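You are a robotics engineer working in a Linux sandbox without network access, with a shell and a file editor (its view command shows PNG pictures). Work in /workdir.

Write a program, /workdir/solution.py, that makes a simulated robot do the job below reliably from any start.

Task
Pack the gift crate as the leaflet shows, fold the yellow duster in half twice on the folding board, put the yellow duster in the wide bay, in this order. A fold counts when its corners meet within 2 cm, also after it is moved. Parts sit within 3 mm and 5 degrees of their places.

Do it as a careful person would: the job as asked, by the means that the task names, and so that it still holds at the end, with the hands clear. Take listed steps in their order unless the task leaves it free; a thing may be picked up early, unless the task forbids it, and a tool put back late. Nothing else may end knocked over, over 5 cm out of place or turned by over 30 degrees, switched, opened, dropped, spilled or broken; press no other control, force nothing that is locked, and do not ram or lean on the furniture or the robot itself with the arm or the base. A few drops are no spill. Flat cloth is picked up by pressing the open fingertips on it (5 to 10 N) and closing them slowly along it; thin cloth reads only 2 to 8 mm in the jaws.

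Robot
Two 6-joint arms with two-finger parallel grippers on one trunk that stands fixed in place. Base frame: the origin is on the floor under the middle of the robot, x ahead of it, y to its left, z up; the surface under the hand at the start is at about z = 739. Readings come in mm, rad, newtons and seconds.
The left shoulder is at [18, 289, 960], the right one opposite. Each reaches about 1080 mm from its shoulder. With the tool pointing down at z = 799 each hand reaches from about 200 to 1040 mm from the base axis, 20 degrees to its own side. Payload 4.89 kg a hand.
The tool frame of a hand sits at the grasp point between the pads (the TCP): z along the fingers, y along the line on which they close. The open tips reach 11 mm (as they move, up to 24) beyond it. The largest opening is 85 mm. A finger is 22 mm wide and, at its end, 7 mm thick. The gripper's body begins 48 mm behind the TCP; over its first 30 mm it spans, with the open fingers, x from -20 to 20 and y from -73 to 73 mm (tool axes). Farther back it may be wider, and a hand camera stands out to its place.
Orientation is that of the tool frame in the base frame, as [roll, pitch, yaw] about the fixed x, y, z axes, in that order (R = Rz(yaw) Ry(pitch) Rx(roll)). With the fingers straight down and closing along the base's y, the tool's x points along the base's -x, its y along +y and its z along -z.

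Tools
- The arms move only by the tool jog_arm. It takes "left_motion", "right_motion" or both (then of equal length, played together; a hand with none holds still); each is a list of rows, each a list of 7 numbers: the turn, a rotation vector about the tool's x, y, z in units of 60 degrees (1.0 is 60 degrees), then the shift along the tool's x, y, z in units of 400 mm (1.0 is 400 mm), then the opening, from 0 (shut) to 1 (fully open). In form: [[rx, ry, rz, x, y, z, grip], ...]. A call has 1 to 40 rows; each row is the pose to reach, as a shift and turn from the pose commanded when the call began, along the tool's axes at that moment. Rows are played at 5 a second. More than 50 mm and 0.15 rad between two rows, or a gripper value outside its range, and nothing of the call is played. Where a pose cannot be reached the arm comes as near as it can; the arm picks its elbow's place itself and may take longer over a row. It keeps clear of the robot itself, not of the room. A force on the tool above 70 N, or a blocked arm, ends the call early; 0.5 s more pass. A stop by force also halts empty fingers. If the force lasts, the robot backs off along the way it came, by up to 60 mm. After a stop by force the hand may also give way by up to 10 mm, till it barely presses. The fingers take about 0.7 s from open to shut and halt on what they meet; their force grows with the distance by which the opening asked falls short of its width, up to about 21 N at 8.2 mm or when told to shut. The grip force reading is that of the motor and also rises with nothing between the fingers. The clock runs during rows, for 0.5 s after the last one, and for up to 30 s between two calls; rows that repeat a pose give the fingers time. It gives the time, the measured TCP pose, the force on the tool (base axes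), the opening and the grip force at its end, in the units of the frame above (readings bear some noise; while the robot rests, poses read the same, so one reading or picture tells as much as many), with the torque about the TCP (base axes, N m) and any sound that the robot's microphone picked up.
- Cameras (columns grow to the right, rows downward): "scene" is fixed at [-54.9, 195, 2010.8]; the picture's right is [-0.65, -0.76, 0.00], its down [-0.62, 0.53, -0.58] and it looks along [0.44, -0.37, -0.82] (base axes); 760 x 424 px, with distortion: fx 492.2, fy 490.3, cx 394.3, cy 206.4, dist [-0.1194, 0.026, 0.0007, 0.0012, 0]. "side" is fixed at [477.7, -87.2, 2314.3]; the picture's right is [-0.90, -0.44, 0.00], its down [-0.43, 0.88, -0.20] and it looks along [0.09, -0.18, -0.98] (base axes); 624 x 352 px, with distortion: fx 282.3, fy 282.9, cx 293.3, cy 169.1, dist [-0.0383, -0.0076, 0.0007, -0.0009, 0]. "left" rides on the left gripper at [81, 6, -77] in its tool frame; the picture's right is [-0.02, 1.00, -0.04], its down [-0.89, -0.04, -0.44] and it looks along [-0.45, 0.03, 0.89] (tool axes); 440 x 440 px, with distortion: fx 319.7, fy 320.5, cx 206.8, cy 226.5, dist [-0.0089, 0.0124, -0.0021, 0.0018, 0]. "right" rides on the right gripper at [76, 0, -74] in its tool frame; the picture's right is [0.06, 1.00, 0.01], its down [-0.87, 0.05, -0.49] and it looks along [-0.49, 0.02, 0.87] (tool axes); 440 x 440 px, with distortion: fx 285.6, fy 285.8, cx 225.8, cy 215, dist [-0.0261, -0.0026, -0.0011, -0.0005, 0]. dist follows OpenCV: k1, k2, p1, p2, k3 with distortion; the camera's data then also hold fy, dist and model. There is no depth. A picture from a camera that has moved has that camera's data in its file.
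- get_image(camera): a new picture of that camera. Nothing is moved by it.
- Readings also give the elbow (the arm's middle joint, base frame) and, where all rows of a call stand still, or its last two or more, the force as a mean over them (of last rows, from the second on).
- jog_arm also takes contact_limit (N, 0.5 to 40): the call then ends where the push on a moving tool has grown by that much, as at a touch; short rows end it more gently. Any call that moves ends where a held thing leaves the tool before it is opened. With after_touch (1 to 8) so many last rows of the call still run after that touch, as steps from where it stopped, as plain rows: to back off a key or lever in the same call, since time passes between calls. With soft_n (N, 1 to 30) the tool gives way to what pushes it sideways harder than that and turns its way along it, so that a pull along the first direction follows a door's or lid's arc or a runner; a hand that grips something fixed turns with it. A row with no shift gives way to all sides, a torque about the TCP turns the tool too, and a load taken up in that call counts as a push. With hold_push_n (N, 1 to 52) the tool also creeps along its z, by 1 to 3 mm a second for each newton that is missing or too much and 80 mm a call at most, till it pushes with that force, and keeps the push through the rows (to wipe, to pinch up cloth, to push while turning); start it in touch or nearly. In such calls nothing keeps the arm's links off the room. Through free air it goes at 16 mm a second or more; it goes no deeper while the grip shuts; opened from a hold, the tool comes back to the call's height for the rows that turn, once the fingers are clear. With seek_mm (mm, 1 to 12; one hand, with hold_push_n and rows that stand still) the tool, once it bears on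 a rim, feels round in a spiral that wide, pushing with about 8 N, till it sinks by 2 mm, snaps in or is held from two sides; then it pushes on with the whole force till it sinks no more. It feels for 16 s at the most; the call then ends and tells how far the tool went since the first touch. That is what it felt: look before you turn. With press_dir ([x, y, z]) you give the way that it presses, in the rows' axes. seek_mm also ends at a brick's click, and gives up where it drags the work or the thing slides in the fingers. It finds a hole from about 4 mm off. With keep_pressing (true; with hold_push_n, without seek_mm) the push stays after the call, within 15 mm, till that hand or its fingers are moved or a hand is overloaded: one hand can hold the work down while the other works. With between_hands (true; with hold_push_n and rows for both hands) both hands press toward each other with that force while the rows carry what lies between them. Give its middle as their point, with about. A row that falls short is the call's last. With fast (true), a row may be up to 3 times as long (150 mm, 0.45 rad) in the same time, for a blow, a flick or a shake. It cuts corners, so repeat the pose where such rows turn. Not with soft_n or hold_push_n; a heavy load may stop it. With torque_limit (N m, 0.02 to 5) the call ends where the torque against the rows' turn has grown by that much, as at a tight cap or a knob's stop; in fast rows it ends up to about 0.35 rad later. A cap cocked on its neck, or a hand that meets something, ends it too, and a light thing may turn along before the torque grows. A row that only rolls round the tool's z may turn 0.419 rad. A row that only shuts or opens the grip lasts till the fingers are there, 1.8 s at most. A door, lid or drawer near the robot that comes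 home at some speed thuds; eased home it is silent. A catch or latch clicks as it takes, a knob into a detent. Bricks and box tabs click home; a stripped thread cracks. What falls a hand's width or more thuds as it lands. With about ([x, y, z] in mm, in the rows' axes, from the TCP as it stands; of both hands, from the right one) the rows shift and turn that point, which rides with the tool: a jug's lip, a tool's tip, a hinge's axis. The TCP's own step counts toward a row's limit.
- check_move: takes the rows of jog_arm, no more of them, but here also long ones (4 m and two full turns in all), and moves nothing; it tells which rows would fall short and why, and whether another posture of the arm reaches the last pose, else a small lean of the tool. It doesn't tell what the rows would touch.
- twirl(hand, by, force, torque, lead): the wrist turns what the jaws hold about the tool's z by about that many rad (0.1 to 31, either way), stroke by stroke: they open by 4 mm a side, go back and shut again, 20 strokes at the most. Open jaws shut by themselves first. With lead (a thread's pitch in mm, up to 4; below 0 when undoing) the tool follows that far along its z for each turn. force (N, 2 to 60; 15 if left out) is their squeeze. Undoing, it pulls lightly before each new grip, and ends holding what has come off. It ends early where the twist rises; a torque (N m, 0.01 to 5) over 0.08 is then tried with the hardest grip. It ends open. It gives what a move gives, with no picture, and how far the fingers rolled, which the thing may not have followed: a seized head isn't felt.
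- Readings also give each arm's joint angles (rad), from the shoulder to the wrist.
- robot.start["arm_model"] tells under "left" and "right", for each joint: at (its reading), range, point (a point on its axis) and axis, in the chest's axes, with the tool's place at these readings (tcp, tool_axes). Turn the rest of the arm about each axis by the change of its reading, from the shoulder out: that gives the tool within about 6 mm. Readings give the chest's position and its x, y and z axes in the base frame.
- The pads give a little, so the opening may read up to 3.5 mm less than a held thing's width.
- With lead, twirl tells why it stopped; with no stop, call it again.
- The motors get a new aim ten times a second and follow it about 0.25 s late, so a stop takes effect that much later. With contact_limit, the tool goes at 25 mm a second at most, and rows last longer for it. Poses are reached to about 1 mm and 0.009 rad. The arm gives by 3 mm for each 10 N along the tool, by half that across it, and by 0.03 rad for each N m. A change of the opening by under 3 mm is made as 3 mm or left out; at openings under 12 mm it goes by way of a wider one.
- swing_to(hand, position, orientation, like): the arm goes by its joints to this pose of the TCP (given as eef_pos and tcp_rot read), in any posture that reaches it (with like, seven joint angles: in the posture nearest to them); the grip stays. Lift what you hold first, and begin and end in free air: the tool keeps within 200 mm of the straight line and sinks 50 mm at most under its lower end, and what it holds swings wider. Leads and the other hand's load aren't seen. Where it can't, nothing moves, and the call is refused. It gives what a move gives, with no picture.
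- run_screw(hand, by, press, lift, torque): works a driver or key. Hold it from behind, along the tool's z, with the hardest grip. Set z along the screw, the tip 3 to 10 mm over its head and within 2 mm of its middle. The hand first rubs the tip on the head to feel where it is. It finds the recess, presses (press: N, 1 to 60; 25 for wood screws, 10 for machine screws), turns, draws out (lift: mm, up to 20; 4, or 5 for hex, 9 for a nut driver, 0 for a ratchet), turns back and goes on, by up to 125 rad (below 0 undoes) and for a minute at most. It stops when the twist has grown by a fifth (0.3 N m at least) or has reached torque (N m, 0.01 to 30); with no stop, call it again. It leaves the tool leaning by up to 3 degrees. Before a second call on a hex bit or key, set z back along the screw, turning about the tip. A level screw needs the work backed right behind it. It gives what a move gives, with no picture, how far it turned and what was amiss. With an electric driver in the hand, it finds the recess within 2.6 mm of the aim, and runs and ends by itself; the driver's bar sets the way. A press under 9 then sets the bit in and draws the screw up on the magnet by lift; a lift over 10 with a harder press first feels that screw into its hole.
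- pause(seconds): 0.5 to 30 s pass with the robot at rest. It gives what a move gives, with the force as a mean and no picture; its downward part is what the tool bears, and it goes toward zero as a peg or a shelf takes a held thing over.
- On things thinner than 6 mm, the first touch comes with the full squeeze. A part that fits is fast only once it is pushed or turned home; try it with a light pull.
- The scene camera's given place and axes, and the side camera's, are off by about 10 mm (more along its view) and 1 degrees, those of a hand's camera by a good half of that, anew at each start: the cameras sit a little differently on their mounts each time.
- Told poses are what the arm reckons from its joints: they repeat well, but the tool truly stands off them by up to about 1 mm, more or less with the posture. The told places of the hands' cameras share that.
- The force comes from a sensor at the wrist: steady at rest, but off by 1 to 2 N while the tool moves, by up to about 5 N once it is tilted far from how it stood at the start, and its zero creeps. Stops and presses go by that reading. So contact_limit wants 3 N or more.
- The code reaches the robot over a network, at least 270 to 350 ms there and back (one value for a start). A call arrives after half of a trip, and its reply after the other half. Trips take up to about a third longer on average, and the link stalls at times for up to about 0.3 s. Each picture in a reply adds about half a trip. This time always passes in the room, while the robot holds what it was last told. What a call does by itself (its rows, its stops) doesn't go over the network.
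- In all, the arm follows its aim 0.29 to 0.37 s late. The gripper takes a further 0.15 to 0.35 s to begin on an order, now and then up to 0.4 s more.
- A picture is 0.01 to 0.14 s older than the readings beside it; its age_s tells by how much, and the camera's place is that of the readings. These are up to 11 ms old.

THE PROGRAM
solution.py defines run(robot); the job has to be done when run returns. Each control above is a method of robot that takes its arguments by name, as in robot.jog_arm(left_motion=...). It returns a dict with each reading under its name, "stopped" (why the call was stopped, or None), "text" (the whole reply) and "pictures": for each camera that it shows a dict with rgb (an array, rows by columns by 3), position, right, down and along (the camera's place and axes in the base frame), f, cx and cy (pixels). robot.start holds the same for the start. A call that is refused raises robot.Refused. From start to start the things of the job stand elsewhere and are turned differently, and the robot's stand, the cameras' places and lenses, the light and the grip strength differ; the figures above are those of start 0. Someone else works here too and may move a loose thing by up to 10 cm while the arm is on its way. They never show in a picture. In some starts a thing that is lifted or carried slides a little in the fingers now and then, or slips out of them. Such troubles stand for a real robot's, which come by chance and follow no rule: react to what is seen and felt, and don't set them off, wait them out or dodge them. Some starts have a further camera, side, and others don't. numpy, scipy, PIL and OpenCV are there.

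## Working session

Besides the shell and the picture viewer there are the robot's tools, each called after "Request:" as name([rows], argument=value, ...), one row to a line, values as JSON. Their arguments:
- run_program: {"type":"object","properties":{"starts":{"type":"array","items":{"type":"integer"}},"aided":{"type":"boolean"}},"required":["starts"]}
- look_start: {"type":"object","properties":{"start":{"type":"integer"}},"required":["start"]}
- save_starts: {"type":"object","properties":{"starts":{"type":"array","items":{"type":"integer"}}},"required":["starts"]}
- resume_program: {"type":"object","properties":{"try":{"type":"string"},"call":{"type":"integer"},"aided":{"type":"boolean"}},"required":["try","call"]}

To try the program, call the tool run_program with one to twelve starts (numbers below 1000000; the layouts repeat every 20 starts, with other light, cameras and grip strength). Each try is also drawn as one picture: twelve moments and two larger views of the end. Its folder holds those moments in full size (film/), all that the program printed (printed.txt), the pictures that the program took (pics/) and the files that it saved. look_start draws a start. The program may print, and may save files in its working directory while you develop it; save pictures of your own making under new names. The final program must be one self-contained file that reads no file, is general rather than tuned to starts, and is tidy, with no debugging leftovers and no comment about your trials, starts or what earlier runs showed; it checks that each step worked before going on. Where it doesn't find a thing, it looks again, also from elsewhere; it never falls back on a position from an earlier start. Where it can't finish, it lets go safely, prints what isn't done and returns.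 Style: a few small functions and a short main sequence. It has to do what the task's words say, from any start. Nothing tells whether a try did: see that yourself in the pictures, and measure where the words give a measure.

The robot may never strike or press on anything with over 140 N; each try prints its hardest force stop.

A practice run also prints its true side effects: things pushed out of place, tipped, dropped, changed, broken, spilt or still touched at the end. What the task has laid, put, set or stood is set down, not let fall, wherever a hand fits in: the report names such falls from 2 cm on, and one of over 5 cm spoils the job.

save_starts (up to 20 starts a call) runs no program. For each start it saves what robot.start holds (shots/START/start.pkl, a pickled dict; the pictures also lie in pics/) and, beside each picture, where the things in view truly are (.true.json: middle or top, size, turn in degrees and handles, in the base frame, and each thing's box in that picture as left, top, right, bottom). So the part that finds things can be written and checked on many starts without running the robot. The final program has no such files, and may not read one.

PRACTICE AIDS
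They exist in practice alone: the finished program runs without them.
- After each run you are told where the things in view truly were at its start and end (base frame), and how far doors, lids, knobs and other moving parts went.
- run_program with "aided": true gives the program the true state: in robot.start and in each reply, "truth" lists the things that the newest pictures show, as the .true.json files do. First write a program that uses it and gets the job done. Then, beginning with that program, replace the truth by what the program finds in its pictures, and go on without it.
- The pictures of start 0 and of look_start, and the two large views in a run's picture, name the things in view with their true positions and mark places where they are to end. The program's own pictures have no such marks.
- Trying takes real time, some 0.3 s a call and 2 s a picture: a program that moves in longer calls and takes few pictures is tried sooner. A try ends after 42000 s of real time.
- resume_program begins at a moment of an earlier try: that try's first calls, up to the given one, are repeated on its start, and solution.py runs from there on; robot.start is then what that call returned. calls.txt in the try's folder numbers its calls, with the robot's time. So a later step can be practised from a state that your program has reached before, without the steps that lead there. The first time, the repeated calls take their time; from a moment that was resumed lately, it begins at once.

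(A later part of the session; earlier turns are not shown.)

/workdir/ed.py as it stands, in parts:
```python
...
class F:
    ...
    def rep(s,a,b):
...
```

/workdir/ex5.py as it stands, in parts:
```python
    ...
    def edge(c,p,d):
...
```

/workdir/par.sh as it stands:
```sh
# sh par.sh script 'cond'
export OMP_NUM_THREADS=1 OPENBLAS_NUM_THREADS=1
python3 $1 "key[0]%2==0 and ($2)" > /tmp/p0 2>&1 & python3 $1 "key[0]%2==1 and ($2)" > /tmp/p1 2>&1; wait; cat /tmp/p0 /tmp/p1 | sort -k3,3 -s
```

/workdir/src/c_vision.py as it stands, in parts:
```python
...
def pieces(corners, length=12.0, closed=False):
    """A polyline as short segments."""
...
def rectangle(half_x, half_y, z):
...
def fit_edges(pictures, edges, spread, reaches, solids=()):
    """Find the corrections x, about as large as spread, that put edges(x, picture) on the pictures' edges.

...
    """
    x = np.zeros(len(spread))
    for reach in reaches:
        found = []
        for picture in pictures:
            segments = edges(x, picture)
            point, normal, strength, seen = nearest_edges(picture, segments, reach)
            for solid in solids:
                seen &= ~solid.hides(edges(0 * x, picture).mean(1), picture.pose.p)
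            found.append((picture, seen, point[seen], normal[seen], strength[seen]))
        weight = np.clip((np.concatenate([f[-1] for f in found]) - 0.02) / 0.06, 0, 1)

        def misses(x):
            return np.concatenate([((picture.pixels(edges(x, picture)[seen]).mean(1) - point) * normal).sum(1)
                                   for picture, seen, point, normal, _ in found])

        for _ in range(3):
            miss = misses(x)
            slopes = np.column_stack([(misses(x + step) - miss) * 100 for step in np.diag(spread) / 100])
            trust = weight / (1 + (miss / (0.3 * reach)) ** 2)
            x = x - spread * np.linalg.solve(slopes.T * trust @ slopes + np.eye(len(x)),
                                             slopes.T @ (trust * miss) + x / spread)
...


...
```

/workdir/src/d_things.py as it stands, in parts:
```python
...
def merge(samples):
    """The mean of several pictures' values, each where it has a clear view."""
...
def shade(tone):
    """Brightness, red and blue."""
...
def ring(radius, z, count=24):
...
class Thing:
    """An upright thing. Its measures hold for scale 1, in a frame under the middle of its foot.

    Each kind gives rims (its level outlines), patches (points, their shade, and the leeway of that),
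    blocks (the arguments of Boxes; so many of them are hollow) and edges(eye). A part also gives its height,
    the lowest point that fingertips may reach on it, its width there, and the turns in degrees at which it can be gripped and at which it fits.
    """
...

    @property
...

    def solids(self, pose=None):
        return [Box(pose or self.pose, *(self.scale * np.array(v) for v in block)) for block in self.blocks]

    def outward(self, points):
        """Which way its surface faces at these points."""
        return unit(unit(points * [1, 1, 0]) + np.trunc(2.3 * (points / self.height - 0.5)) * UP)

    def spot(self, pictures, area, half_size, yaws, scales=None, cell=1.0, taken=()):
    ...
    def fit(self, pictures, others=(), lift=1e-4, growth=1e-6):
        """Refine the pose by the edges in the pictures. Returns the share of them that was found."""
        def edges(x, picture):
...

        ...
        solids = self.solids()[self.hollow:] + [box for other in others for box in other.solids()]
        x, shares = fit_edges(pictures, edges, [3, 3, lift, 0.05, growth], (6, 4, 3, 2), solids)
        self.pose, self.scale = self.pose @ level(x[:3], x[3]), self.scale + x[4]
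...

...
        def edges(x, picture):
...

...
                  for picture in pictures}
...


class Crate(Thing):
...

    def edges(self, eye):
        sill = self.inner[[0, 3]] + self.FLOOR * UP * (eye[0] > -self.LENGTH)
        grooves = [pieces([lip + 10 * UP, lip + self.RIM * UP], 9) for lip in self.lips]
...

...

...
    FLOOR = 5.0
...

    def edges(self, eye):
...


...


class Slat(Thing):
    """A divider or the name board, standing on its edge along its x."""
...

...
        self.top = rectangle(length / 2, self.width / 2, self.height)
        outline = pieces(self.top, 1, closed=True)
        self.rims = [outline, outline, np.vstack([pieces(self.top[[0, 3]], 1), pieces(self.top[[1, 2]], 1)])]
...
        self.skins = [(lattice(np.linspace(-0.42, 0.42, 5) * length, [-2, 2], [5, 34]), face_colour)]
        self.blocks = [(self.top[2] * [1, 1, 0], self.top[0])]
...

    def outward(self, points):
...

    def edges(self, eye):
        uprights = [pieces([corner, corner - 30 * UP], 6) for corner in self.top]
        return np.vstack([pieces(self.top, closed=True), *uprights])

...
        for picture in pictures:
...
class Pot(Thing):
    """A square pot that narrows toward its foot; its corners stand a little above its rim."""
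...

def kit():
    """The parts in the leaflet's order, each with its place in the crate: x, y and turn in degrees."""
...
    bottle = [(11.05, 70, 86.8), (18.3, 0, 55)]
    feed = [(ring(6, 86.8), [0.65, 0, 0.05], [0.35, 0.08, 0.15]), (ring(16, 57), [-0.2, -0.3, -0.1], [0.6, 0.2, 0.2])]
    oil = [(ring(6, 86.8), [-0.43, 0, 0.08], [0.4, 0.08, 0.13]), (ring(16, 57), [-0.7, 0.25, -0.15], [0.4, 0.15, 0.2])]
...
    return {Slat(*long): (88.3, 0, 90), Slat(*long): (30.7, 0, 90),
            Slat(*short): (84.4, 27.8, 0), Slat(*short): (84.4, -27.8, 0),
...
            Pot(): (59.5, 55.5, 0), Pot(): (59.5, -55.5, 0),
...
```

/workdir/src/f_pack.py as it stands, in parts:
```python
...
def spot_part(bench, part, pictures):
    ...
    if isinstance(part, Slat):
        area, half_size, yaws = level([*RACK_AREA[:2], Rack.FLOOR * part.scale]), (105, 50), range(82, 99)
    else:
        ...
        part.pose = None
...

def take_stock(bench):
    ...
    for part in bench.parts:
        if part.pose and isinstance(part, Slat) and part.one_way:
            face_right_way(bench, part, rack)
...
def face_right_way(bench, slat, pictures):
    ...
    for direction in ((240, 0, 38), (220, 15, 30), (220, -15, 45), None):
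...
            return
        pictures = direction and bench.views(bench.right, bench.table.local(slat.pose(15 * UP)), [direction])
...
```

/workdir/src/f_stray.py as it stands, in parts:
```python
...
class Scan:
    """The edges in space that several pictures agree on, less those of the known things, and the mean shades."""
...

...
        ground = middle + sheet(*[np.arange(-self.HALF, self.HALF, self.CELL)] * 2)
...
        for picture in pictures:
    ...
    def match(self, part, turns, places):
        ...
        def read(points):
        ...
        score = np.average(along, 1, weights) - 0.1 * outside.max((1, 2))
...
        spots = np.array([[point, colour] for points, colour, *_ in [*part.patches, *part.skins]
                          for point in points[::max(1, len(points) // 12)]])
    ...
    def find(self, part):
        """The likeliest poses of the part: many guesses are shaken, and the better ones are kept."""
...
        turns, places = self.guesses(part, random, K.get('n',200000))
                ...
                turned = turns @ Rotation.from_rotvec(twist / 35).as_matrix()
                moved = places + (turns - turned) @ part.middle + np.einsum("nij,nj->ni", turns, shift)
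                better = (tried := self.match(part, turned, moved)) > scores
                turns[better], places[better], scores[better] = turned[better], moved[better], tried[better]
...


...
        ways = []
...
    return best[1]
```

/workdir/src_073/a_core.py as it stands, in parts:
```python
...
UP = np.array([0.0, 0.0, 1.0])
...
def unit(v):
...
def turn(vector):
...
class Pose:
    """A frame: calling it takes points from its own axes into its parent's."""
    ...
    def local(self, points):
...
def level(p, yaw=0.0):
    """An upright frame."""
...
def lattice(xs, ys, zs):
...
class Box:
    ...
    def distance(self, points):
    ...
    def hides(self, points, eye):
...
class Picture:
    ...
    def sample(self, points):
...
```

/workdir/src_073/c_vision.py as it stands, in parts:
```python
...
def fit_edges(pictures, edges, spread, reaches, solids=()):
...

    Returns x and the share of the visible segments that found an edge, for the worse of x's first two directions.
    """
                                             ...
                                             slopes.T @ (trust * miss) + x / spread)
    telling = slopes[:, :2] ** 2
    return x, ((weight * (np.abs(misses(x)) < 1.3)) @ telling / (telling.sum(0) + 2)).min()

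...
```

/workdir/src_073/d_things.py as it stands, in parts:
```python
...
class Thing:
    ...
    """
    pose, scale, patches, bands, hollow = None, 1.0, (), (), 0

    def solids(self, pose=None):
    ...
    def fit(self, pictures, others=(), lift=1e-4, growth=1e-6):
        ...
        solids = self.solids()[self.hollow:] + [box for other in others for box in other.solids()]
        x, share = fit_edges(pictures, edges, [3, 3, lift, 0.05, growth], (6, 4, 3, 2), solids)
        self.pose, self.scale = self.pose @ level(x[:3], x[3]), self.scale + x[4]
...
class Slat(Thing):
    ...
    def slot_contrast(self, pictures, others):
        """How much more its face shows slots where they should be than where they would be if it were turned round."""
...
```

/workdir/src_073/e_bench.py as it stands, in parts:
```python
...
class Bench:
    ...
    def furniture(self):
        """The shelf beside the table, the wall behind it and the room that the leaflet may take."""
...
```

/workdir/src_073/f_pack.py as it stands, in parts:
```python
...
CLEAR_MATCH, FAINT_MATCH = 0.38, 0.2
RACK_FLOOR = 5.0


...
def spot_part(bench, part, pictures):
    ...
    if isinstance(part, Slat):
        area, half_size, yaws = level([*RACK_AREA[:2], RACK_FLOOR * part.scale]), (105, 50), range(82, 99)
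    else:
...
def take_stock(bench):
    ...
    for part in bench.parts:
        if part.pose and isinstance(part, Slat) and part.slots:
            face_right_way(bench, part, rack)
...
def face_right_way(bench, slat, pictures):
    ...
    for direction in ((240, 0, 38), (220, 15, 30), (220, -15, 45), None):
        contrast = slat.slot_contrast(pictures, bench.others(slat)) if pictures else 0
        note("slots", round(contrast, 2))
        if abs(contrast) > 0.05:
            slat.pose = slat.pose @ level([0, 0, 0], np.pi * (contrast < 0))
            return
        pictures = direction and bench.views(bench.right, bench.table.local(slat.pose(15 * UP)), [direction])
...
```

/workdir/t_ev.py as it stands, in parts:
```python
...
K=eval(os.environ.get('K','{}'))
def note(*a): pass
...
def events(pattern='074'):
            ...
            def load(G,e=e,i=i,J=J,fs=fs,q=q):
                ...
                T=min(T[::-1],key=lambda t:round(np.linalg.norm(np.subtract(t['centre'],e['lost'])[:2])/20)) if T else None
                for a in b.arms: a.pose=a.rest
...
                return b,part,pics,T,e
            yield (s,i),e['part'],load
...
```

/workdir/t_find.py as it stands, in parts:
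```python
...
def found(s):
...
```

View /workdir/v/a.png

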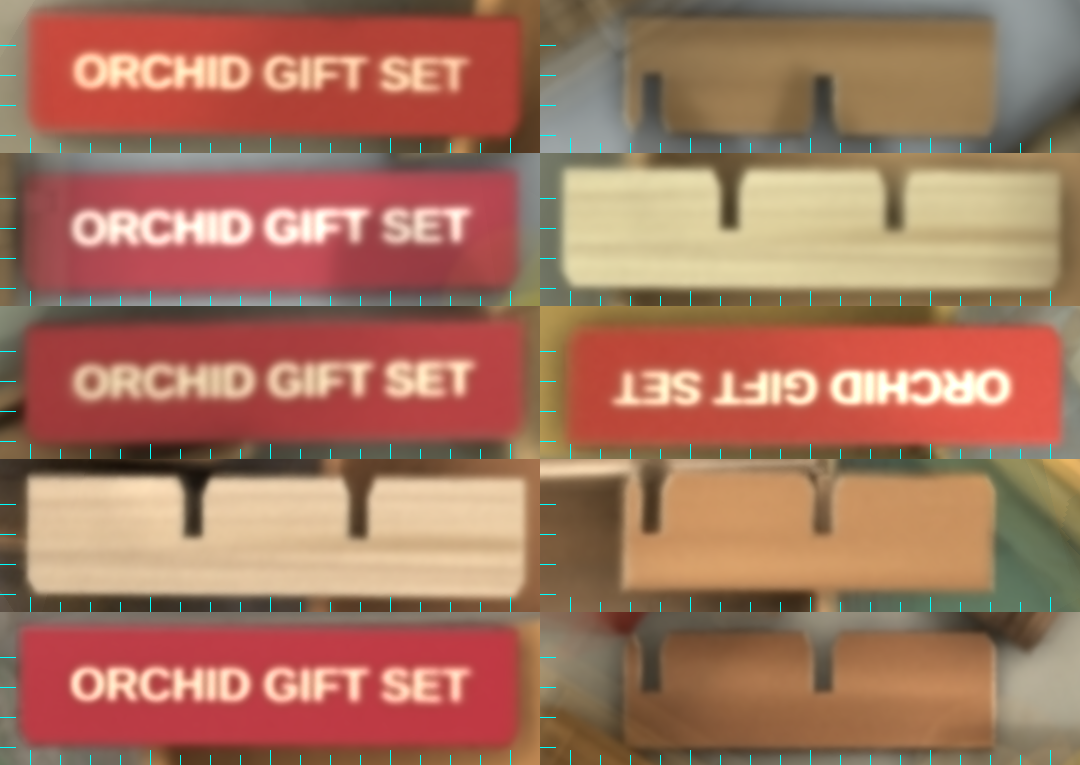

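```bash
cd /workdir && python3 - <<'EOF'
from ed import F
import re
s=open('src/d_things.py').read()
a=s.index('class Slat(Thing):'); 
new='''class Rack(Thing):
    """The slotted bar in which the boards wait."""
    FLOOR = 5.0
    blocks = [([-78, -22, 0], [78, 22, 16])]

    def edges(self, eye):
        slots = [rectangle(3.25, 22, 16) + [x, 0, 0] for x in range(-68, 69, 34)]
        return np.vstack([pieces(outline, closed=True) for outline in slots + [rectangle(78, 22, 16)]])


Marks = namedtuple("Marks", "xs zs aside")  # slots or strokes of letters on a board, and the way to the plain face


class Slat(Thing):
    """A divider or the name board, standing on its edge along its x."""
    height, width, grip_turns = 39.0, 5.25, (0, 180)

    def __init__(self, name, length, top, face_colour, marks, one_way=False):
        self.name, self.marks, self.one_way = name, marks, one_way
        self.turns, self.hold = ((0,), [31.5, 0, 12.5]) if one_way else ((0, 180), [0, 0, 12.5])
        self.top = rectangle(length / 2, self.width / 2, self.height)
        outline = pieces(self.top, 1, closed=True)
        self.rims = [outline, outline, np.vstack([pieces(self.top[[0, 3]], 1), pieces(self.top[[1, 2]], 1)])]
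        self.patches = [(lattice(np.arange(-length / 2, length / 2), [0], [self.height]), *top)]
        self.skins = [(lattice(np.linspace(-0.42, 0.42, 5) * length, [-2, 2], [5, 34]), face_colour)]
        self.blocks = [(self.top[2] * [1, 1, 0], self.top[0])]
        self.wires = np.vstack([pieces(self.top[side] - z * UP, 20) for side in ([0, 1], [2, 3]) for z in (0, self.height)]
                               + [pieces([corner, corner * [1, 1, 0]], 8) for corner in self.top])

    def outward(self, points):
        return unit(np.trunc((points - self.height / 2 * UP) / (self.top[0] * [0.95, 0.7, 0.48])))

    def edges(self, eye):
        uprights = [pieces([corner, corner - 30 * UP], 6) for corner in self.top]
        return np.vstack([pieces(self.top, closed=True), *uprights])

    def marking(self, pose, pictures, others):
        """How clearly its face shows the marks where they would be in this pose."""
        samples, (xs, zs, aside) = [], self.marks
        for picture in pictures:
            eye = unit(pose.local(picture.pose.p))[1]
            reading = -np.sign(eye) if aside[2] else 1  # letters run from left to right on both faces
            spots = lattice(reading * np.array(xs), [np.sign(eye) * 3], zs)
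            points = pose(self.scale * (spots + np.outer([-1, 0, 1], aside)[:, None]))
            tone, clear = picture.sample(points)
            for box in (box for other in others for box in other.solids()):
                clear &= ~box.hides(points, picture.pose.p)
            samples.append((tone - picture.owner.grey, clear & (abs(eye) > 0.3)))
        beside, at, beyond_it = shade(merge(samples)).reshape(3, len(xs), -1, 3).mean(2)
        return ((at - beside) * (at - beyond_it)).sum()


class Round(Thing):
    """A bottle, spool or jar, as drums (radius, from, to) from the top down; a band of label or twine goes round it."""
    turns = grip_turns = range(0, 360, 15)

    def __init__(self, name, drums, patches, band, colours):
        self.name, self.drums, self.patches = name, drums, patches
        radius, _, self.height = drums[0]
        self.width, self.hold = 2 * radius, [0, 0, max(self.height - 20, 43.5)]
        self.rims = [pieces(ring(radius, self.height), 1, closed=True)]
        self.blocks = [([-r, -r, low], [r, r, high], r) for r, low, high in drums]
        radius, _, shoulder = drums[-1]
        hoops = [ring(r, z, round(0.7 * r)) for r, *ends in drums + [(radius, *band)] for z in ends]
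        self.wires = np.vstack([pieces(hoop, closed=True) for hoop in hoops])
        heights = (band[0] + 4, band[1] - 4), (band[0] / 2, (band[1] + shoulder) / 2)
        self.skins = [(np.vstack([ring(radius - 1, z, 8) for z in zs]), colour) for zs, colour in zip(heights, colours)]

'''
b=s.index('    def edges(self, eye):\n        lines = [pieces(ring(self.width')
s=s[:a]+new+s[b:]
a=s.index('def kit():')
s=s[:a]+'''def kit():
    """The parts in the leaflet's order, each with its place in the crate: x, y and turn in degrees."""
    long = ("long divider", 165, ([0.22, 0.06, -0.08], [0.35, 0.07, 0.12]), [0.2, 0.07, -0.09],
            Marks((-27.8, 27.8), range(22, 31), [5.5, 0, 0]))
    short = ("short divider", 123, ([-0.24, 0.21, -0.2], [0.35, 0.09, 0.15]), [-0.38, 0.22, -0.22],
             Marks((-53.7, 3.8), range(9, 18), [5.5, 0, 0]), True)
    name = ("name board", 165, ([-0.6, 0.72, 0], [0.35, 0.2, 0.3]), [-0.65, 0.73, 0.04],
            Marks((-34, -32.5, 4.5, 6), range(15, 22), [0, 0, 12]))
    bottle = [(11.05, 70, 86.8), (18.3, 0, 55)]
    feed = [(ring(6, 86.8), [0.65, 0, 0.05], [0.35, 0.08, 0.15]), (ring(16, 57), [-0.2, -0.3, -0.1], [0.6, 0.2, 0.2])]
    oil = [(ring(6, 86.8), [-0.43, 0, 0.08], [0.4, 0.08, 0.13]), (ring(16, 57), [-0.7, 0.25, -0.15], [0.4, 0.15, 0.2])]
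    spool = ([(20.75, 0, 62.6)], [(ring(14, 62.6), [0.32, 0.17, -0.26], [0.35, 0.09, 0.16])], (4.5, 58))
    wax = ([(21.65, 0, 60.7)], [(ring(14, 60.7), [0.38, 0.19, -0.85], [0.35, 0.12, 0.3])], (8, 39))
    return {Slat(*long): (88.3, 0, 90), Slat(*long): (30.7, 0, 90),
            Slat(*short): (84.4, 27.8, 0), Slat(*short): (84.4, -27.8, 0),
            Round("twine spool", *spool, ([-0.7, 0.42, -0.07], [0, 0.17, -0.23])): (117.3, 0, 0),
            Round("feed bottle", bottle, feed, (9, 43), ([0.3, -0.03, -0.03], [-0.15, -0.43, -0.27])): (117.3, 55.5, 0),
            Round("oil bottle", bottle, oil, (9, 43), ([0.25, 0.09, -0.16], [-0.7, 0.35, -0.22])): (117.3, -55.5, 0),
            Pot(): (59.5, 55.5, 0), Pot(): (59.5, -55.5, 0),
            Round("wax jar", *wax, ([0.45, 0.04, -0.05], [0.2, 0.22, -0.78])): (59.5, 0, 0),
            Slat(*name): (-141.5, 0, 90)}
'''
open('src/d_things.py','w').write(s)
with F('src/d_things.py') as f:
    f.rep('''        self.pose, self.scale = self.pose @ level(x[:3], x[3]), self.scale + x[4]
        return share
''','''        self.pose, self.scale = self.pose @ level(x[:3], x[3]), self.scale + x[4]
        return shares[:2].min()

    def fit_freely(self, pose, pictures, others):
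        """Refine a pose in which the part need not be upright. Returns it and the share of its edges that was found."""
        def edges(x, picture):
            return (pose @ Pose(x[:3], turn(x[3:])))(self.scale * shapes[picture])

        shapes = {picture: np.vstack([self.edges(pose.local(picture.pose.p) / self.scale), self.wires])
                  for picture in pictures}
        solids = self.solids(pose)[self.hollow:] + [box for other in others for box in other.solids()]
        x, shares = fit_edges(pictures, edges, [3, 3, 3, 0.1, 0.1, 0.1], (7, 4, 3, 2), solids)
        return pose @ Pose(x[:3], turn(x[3:])), shares[:3].mean()
''')
    f.rep("x, share = fit_edges(pictures, edges, [3, 3, lift","x, shares = fit_edges(pictures, edges, [3, 3, lift")
with F('src/c_vision.py') as f:
    f.rep('''    telling = slopes[:, :2] ** 2
    return x, ((weight * (np.abs(misses(x)) < 1.3)) @ telling / (telling.sum(0) + 2)).min()''','''    return x, (weight * (np.abs(misses(x)) < 1.3)) @ slopes ** 2 / ((slopes ** 2).sum(0) + 2)''')
    f.rep("Returns x and the share of the visible segments that found an edge, for the worse of x's first two directions.","Returns x and, for each of its directions, the share of the visible segments telling of it that found an edge.")
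with F('src/f_pack.py') as f:
    f.rep("RACK_FLOOR = 5.0\n",""); f.rep("RACK_FLOOR *","Rack.FLOOR *")
    f.s=f.s.replace("part.slots","part.one_way") if hasattr(f,'s') else None
    f.rep('''        contrast = slat.slot_contrast(pictures, bench.others(slat)) if pictures else 0
        note("slots", round(contrast, 2))
        if abs(contrast) > 0.05:
            slat.pose = slat.pose @ level([0, 0, 0], np.pi * (contrast < 0))
''','''        ways = slat.pose, slat.pose @ level([0, 0, 0], np.pi)
        markings = [slat.marking(pose, pictures, bench.others(slat)) if pictures else 0 for pose in ways]
        note("slots", np.round(markings, 2))
        if np.ptp(markings) > 0.05:
            slat.pose = ways[np.argmax(markings)]
''')
with F('src/f_stray.py') as f:
    f.rep("def __init__(self, pictures, middle, known):","def __init__(self, pictures, middle, known, furniture):")
    f.rep("self.origin, views, layers = ground[0, 0], [], []","self.origin, self.furniture, views, layers = ground[0, 0], furniture, [], []")
    f.rep('''        spots = np.array(''','''        score -= sum(box.distance(places + turns @ part.middle) < 0 for box in self.furniture)
        spots = np.array(''')
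    f.rep("random, middle = np.random.default_rng(0), part.scale * part.height / 2 * UP","random = np.random.default_rng(0)")
    f.rep("(turns - turned) @ middle","(turns - turned) @ part.middle")
    f.rep('''        return [(scores[i], Pose(places[i], turns[i])) for i in np.argsort(-scores)]
''','''        near = cdist(*[places + turns @ part.middle] * 2) < 20
        return [(scores[i], Pose(places[i], turns[i])) for i in np.argsort(-scores) if scores[i] == scores[near[i]].max()][:3]


def locate(bench, part, pictures, place):
    """Look for a part, however it lies, in pictures of a place in table axes. Returns its pose or None."""
    known, best = bench.others(part) + [bench.rack], (K.get('min', 0.0), None)
    scan = Scan(pictures, bench.table([*place[:2], 0]), known, bench.furniture())
    for score, rough in scan.find(part):
        ways = []
        for flip in map(np.diag, ([1, 1, 1], [1, -1, -1], [-1, -1, 1], [-1, 1, -1])[:2 + 2 * part.one_way]):
            pose, share = part.fit_freely(rough @ Pose(part.middle - flip @ part.middle, flip), pictures, known)
            ways.append((part.marking(pose, pictures, known) if isinstance(part, Slat) else share, share, pose))
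        note("  cand", score, ways)
        _, share, pose = max(ways, key=lambda way: way[0] + 0.01 * way[2].R[2, 2])
        if score + share > best[0]:
            best = score + share, pose
    return best[1]
''')
with F('src/d_things.py') as f:
    f.rep('''    pose, scale, patches, bands, hollow = None, 1.0, (), (), 0
''','''    pose, scale, patches, bands, hollow, one_way = None, 1.0, (), (), 0, False

    @property
    def middle(self):
        return self.scale * self.height / 2 * UP
''')
EOF
cat ed.py; grep -n "slots" src/f_pack.py
python3 - <<'EOF'
s=open('/workdir/t_ev.py').read()
s=s.replace("                for a in b.arms: a.pose=a.rest\n","                for a in b.arms: a.pose=a.rest\n                b.rack=G['Rack'](); b.rack.scale=b.crate.scale; b.rack.pose=b.table@G['level']([104,-509,0])\n")
open('/workdir/t_ev.py','w').write(s)
EOF
cat > t_scan.py <<'EOF'
import t_ev
from t_ev import *
for key,k,load in events(os.environ.get('RUN','074')):
    if not eval(sys.argv[1]): continue
    b,part,pics,T,e=load(vars(t_ev))
    if not T or T['centre'][2]<700: continue
    ti=lambda p:round(np.degrees(np.arccos(min(1,p.R[2,2])))); d=lambda p:np.linalg.norm(p(part.middle)-T['centre']); out=[]
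    t_ev.note=lambda _,s,ways:out.append('%.2f d%d '%(s,d(ways[0][2]))+','.join(('%.2f'%w[1])[1:]+('m%.2f'%w[0])*isinstance(part,Slat) for w in (ways if not out else sorted(ways,key=lambda w:-w[0])[:1])))
    t=time.time(); p=locate(b,part,pics,b.table.local(e['lost'])); ok=p and d(p)<4 and abs(ti(p)-T['tilt'])<7
    if ok: pickle.dump((p.p,p.R),open(f'cal/true_{key[0]}_{key[1]}.pkl','wb'))
    print(key,part.name[:5],'OK ' if ok else 'BAD',p and 'd%.1f t%d/%d'%(d(p),ti(p),T['tilt']),' | '.join(out),'%.0fs'%(time.time()-t),flush=True)
EOF
timeout 575 sh par.sh t_scan.py 1
```

```text
import re
class F:
    def __init__(s,p): s.p=p; s.s=open(p).read()
    def __enter__(s): return s
    def __exit__(s,t,*a):
        if t is None: open(s.p,'w').write(s.s.rstrip('\n')+'\n')
    def rep(s,a,b):
        assert s.s.count(a)==1,(s.s.count(a),a)
        s.s=s.s.replace(a,b)
    def df(s,name,new):
        m=re.search(r'^def '+name+r'\(.*?(?=^def |^class |^# ---|\Z)',s.s,re.S|re.M); assert m,name
        s.s=s.s[:m.start()]+(new.strip('\n')+'\n\n\n' if new else '')+s.s[m.end():]
66:    """Tell by its slots which way round a divider stands."""
70:        note("slots", np.round(markings, 2))
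75:    raise Failed(f"the slots of the {slat.name} are not to be seen")
(2, 1) feed  OK  d0.2 t61/61 0.20 d0 .80,.50 | 0.04 d26 .48 | 0.02 d156 .30 9s
(1, 1) feed  OK  d1.2 t1/0 0.23 d1 .71,.35 | 0.03 d148 .38 9s
(5, 2) feed  OK  d1.0 t0/0 0.27 d0 .83,.37 9s
(11, 1) feed  OK  d0.6 t27/27 0.25 d0 .77,.45 | -0.00 d141 .27 | -0.00 d158 .20 9s
(6, 0) long  OK  d2.4 t91/90 0.41 d2 .79m2.20,.81m0.00 | 0.17 d142 .45m0.01 | 0.17 d146 .40m-0.00 7s
(8, 0) long  BAD d2.3 t112/119 0.28 d2 .78m1.11,.73m-0.00 | 0.17 d76 .55m-0.03 | 0.15 d98 .64m-0.16 6s
(3, 0) long  OK  d0.7 t90/88 0.47 d0 .85m0.00,.85m1.68 | 0.29 d243 .65m0.00 | 0.28 d233 .51m-0.00 7s
(5, 0) long  OK  d2.7 t112/118 0.30 d2 .87m1.33,.82m-0.00 | 0.19 d21 .46m-0.00 | 0.16 d55 .45m0.01 8s
(0, 4) name  OK  d0.6 t93/93 0.44 d0 .92m0.32,.91m2.94 7s
(2, 4) name  OK  d1.5 t88/90 0.43 d1 .95m0.35,.96m2.81 7s
(4, 4) name  OK  d1.1 t90/89 0.43 d1 .91m0.57,.86m2.92 | 0.19 d46 .58m3.46 8s
(6, 4) name  OK  d1.6 t2/0 0.25 d1 .87m0.35,.86m-0.18 6s
(8, 4) name  OK  d0.4 t25/25 0.16 d0 .83m0.62,.85m2.66 7s
(10, 4) name  OK  d1.1 t13/13 0.23 d0 .91m0.27,.93m2.29 6s
(3, 4) name  OK  d1.3 t89/88 0.32 d1 .94m0.66,.90m3.43 8s
(5, 4) name  OK  d0.6 t21/21 0.27 d0 .90m3.27,.89m0.64 7s
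(7, 4) name  BAD d1.3 t179/0 0.26 d1 .89m-0.50,.88m-0.22 6s
(9, 4) name  OK  d0.7 t95/93 0.38 d1 .91m0.58,.91m2.96 7s
(11, 4) name  OK  d0.6 t16/16 0.25 d0 .95m1.80,.94m0.36 6s
(4, 1) oil b OK  d1.9 t92/90 0.22 d1 .80,.57 | 0.17 d31 .40 | 0.07 d39 .29 9s
(6, 3) oil b OK  d1.0 t54/54 0.20 d0 .76,.40 | 0.04 d125 .33 | 0.03 d35 .29 9s
(1, 2) oil b OK  d2.2 t92/90 0.18 d2 .78,.52 | 0.12 d32 .34 | 0.06 d38 .24 9s
(5, 3) oil b OK  d0.9 t1/0 0.28 d0 .86,.30 | 0.21 d61 .82 | 0.05 d191 .46 10s
(7, 2) oil b BAD d31.9 t89/90 0.10 d205 .49,.40 | 0.10 d31 .61 | 0.07 d180 .27 9s
(0, 2) seedl BAD d3.9 t9/0 0.19 d5 .62,.72 7s
(0, 3) seedl OK  d1.2 t48/47 0.18 d116 .69,.72 | 0.15 d1 .77 7s
(2, 2) seedl OK  d0.5 t85/86 0.31 d0 .82,.56 | 0.09 d79 .88 | 0.06 d210 .44 7s
(4, 3) seedl OK  d0.8 t0/0 0.20 d3 .65,.91 | 0.19 d120 .86 | 0.13 d153 .57 7s
(6, 2) seedl OK  d1.1 t1/0 0.27 d200 .50,.50 | 0.20 d1 .82 | 0.20 d167 .50 7s
(10, 2) seedl OK  d1.1 t85/86 0.23 d1 .76,.54 | 0.11 d172 .39 | 0.10 d129 .40 5s
(3, 1) seedl OK  d0.6 t83/86 0.36 d0 .79,.54 | 0.24 d122 .53 | 0.16 d356 .49 7s
(3, 3) seedl OK  d0.8 t1/0 0.30 d249 .58,.55 | 0.25 d48 .69 | 0.23 d0 .85 7s
(5, 1) seedl OK  d1.3 t50/49 0.16 d1 .83,.54 | 0.12 d25 .54 | 0.09 d32 .37 7s
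(7, 1) seedl BAD d4.1 t10/0 0.16 d4 .73,.53 | 0.08 d213 .38 7s
(9, 1) seedl OK  d0.4 t87/88 0.36 d0 .75,.53 | 0.12 d38 .35 | 0.11 d272 .60 6s
(11, 3) seedl OK  d0.9 t43/43 0.18 d0 .81,.54 | 0.13 d34 .54 | 0.13 d86 .52 6s
(0, 0) short BAD d7.7 t6/0 0.26 d7 .69m-0.02,.64m0.00,.69m-0.02,.63m0.00 8s
(2, 0) short OK  d1.3 t90/90 0.39 d1 .92m-0.00,.95m0.54,.92m0.00,.95m-0.02 | 0.28 d134 .62m0.03 | 0.27 d134 .59m0.05 7s
(4, 0) short BAD d4.9 t0/0 0.26 d4 .77m1.06,.78m0.00,.77m0.02,.78m-0.00 7s
(10, 0) short OK  d1.3 t90/90 0.24 d1 .94m0.33,.92m-0.00,.93m-0.00,.92m-0.00 | 0.20 d141 .44m0.02 | 0.17 d173 .41m0.21 7s
(1, 0) short OK  d1.2 t23/24 0.26 d1 .93m0.28,.86m0.00,.93m-0.00,.86m0.00 | 0.21 d221 .53m0.00 | 0.18 d76 .59m0.70 8s
(7, 0) short OK  d1.5 t91/90 0.41 d1 .85m-0.00,.79m0.00,.85m0.81,.79m0.00 | 0.23 d284 .55m0.01 | 0.22 d291 .29m0.06 8s
(9, 0) short BAD d8.2 t18/0 0.25 d6 .58m-0.00,.72m0.02,.58m-0.00,.71m-0.00 | 0.15 d157 .42m0.08 | 0.15 d117 .47m-0.01 7s
(11, 0) short OK  d0.4 t27/28 0.24 d0 .95m0.00,.96m-0.00,.95m0.00,.96m0.21 | 0.16 d28 .51m0.31 | 0.16 d42 .67m0.01 7s
(0, 1) twine OK  d0.7 t90/90 0.24 d0 .86,.86 | 0.10 d91 .69 8s
(2, 3) twine BAD d4.2 t82/90 0.26 d4 .85,.73 | 0.07 d363 .42 8s
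(4, 2) twine OK  d2.9 t4/0 0.36 d3 .78,.79 8s
(8, 1) twine BAD d449.1 t8/93 0.09 d449 .52,.53 | 0.05 d429 .36 | 0.04 d98 .13 8s
(10, 3) twine OK  d1.7 t91/90 0.19 d0 .85,.88 | 0.09 d230 .43 | 0.08 d246 .50 8s
(3, 2) twine OK  d0.8 t90/90 0.17 d0 .85,.84 | 0.08 d307 .24 | 0.08 d123 .28 8s
(7, 3) twine BAD d2.9 t6/180 0.30 d2 .84,.82 7s
(9, 2) twine OK  d0.7 t90/90 0.23 d0 .87,.86 | 0.05 d66 .43 | 0.05 d51 .43 8s
(8, 3) wax j OK  d0.8 t89/89 0.30 d0 .80,.76 | 0.03 d43 .66 7s
(1, 3) wax j OK  d1.0 t88/89 0.30 d0 .93,.89 | 0.06 d41 .75 | 0.05 d216 .98 7s
(9, 3) wax j OK  d0.6 t1/0 0.32 d0 .96,.94 7s
```

```bash
cd /workdir
grep -n "def \|^class " src/h_cloth.py src/i_fold.py | cut -c1-150
```

```text
src/h_cloth.py:5:def see_duster(bench, place=(0, 0)):
src/h_cloth.py:11:def over_board(bench, place, height=0, yaw=0):
src/h_cloth.py:16:def fingertips(pitch):
src/h_cloth.py:22:def steady_pitch(bench, places):
src/h_cloth.py:28:def tip_load(arm):
src/h_cloth.py:34:def press(grips, push):
src/h_cloth.py:51:def insist(goals, opening=None, step=12):
src/h_cloth.py:59:def approach(bench, arm, pose, opening):
src/h_cloth.py:65:def within_reach(arm, pose):
src/h_cloth.py:78:def slide(bench, stages, opening, push):
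src/h_cloth.py:91:def pull(bench, cloth, place, *way, twist=0):
src/h_cloth.py:102:def draw_out(bench, cloth):
src/h_cloth.py:109:def quarter_turn(bench, cloth):
src/h_cloth.py:115:def dangle(bench, cloth, y):
src/h_cloth.py:124:def is_flat(cloth):
src/h_cloth.py:128:def spread(bench, cloth, y):
src/i_fold.py:20:def hem_bite(overhang):
src/i_fold.py:24:class Hold:
src/i_fold.py:31:    def __init__(self, bench, arm, y, bite, lean, skew, slant):
src/i_fold.py:35:    def pose(self, place, height, slant, opening=0, yaw=0, skew=0):
src/i_fold.py:41:    def scoop(self, opening=WIDE):
src/i_fold.py:48:    def level_out(self):
src/i_fold.py:53:    def raised(self):
src/i_fold.py:57:    def stops(self):
src/i_fold.py:60:    def room(self, pose, opening):
src/i_fold.py:73:    def lowest_slant(self, place, height, slant):
src/i_fold.py:77:    def strain(self):
src/i_fold.py:86:def holds_at(bench, arm, y, bite=hem_bite(17), leans=None, slants=(56, 48, 40)):
src/i_fold.py:91:def best_place(bench, offsets, ys):
src/i_fold.py:97:def reach_out(bench, holds):
src/i_fold.py:110:def offer(bench, cloth, edge, yaw, goal, opening):
src/i_fold.py:118:def near_corner(bench, cloth, side):
src/i_fold.py:123:def near_edge(bench, cloth, corner):
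src/i_fold.py:130:def lengthwise(cloth):
src/i_fold.py:135:def present(bench, cloth, corners, overhang, y):
src/i_fold.py:148:def shut(hold, widths):
src/i_fold.py:153:def take_edge(hold):
src/i_fold.py:162:def flatten_hem(hold):
src/i_fold.py:172:def put_back(bench, holds):
src/i_fold.py:181:def take_corners(bench, cloth, corners):
src/i_fold.py:197:def swing(bench, goals, stages, step=10):
src/i_fold.py:211:def landing(bench, cloth, hold, corner, picture=None):
src/i_fold.py:218:def turn_over(bench, cloth, holds):
src/i_fold.py:229:def fold(bench, cloth, y, corners, overhang=17):
src/i_fold.py:240:def pat(bench, cloth, corners, layers):
src/i_fold.py:253:def first_fold(bench, y):
src/i_fold.py:266:def turn_strip(bench, cloth, y):
src/i_fold.py:280:def second_fold(bench, cloth):
src/i_fold.py:292:def take_packet(bench, cloth, y):
src/i_fold.py:307:def trail(hold, bay):
src/i_fold.py:320:def put_away(bench, cloth):
```

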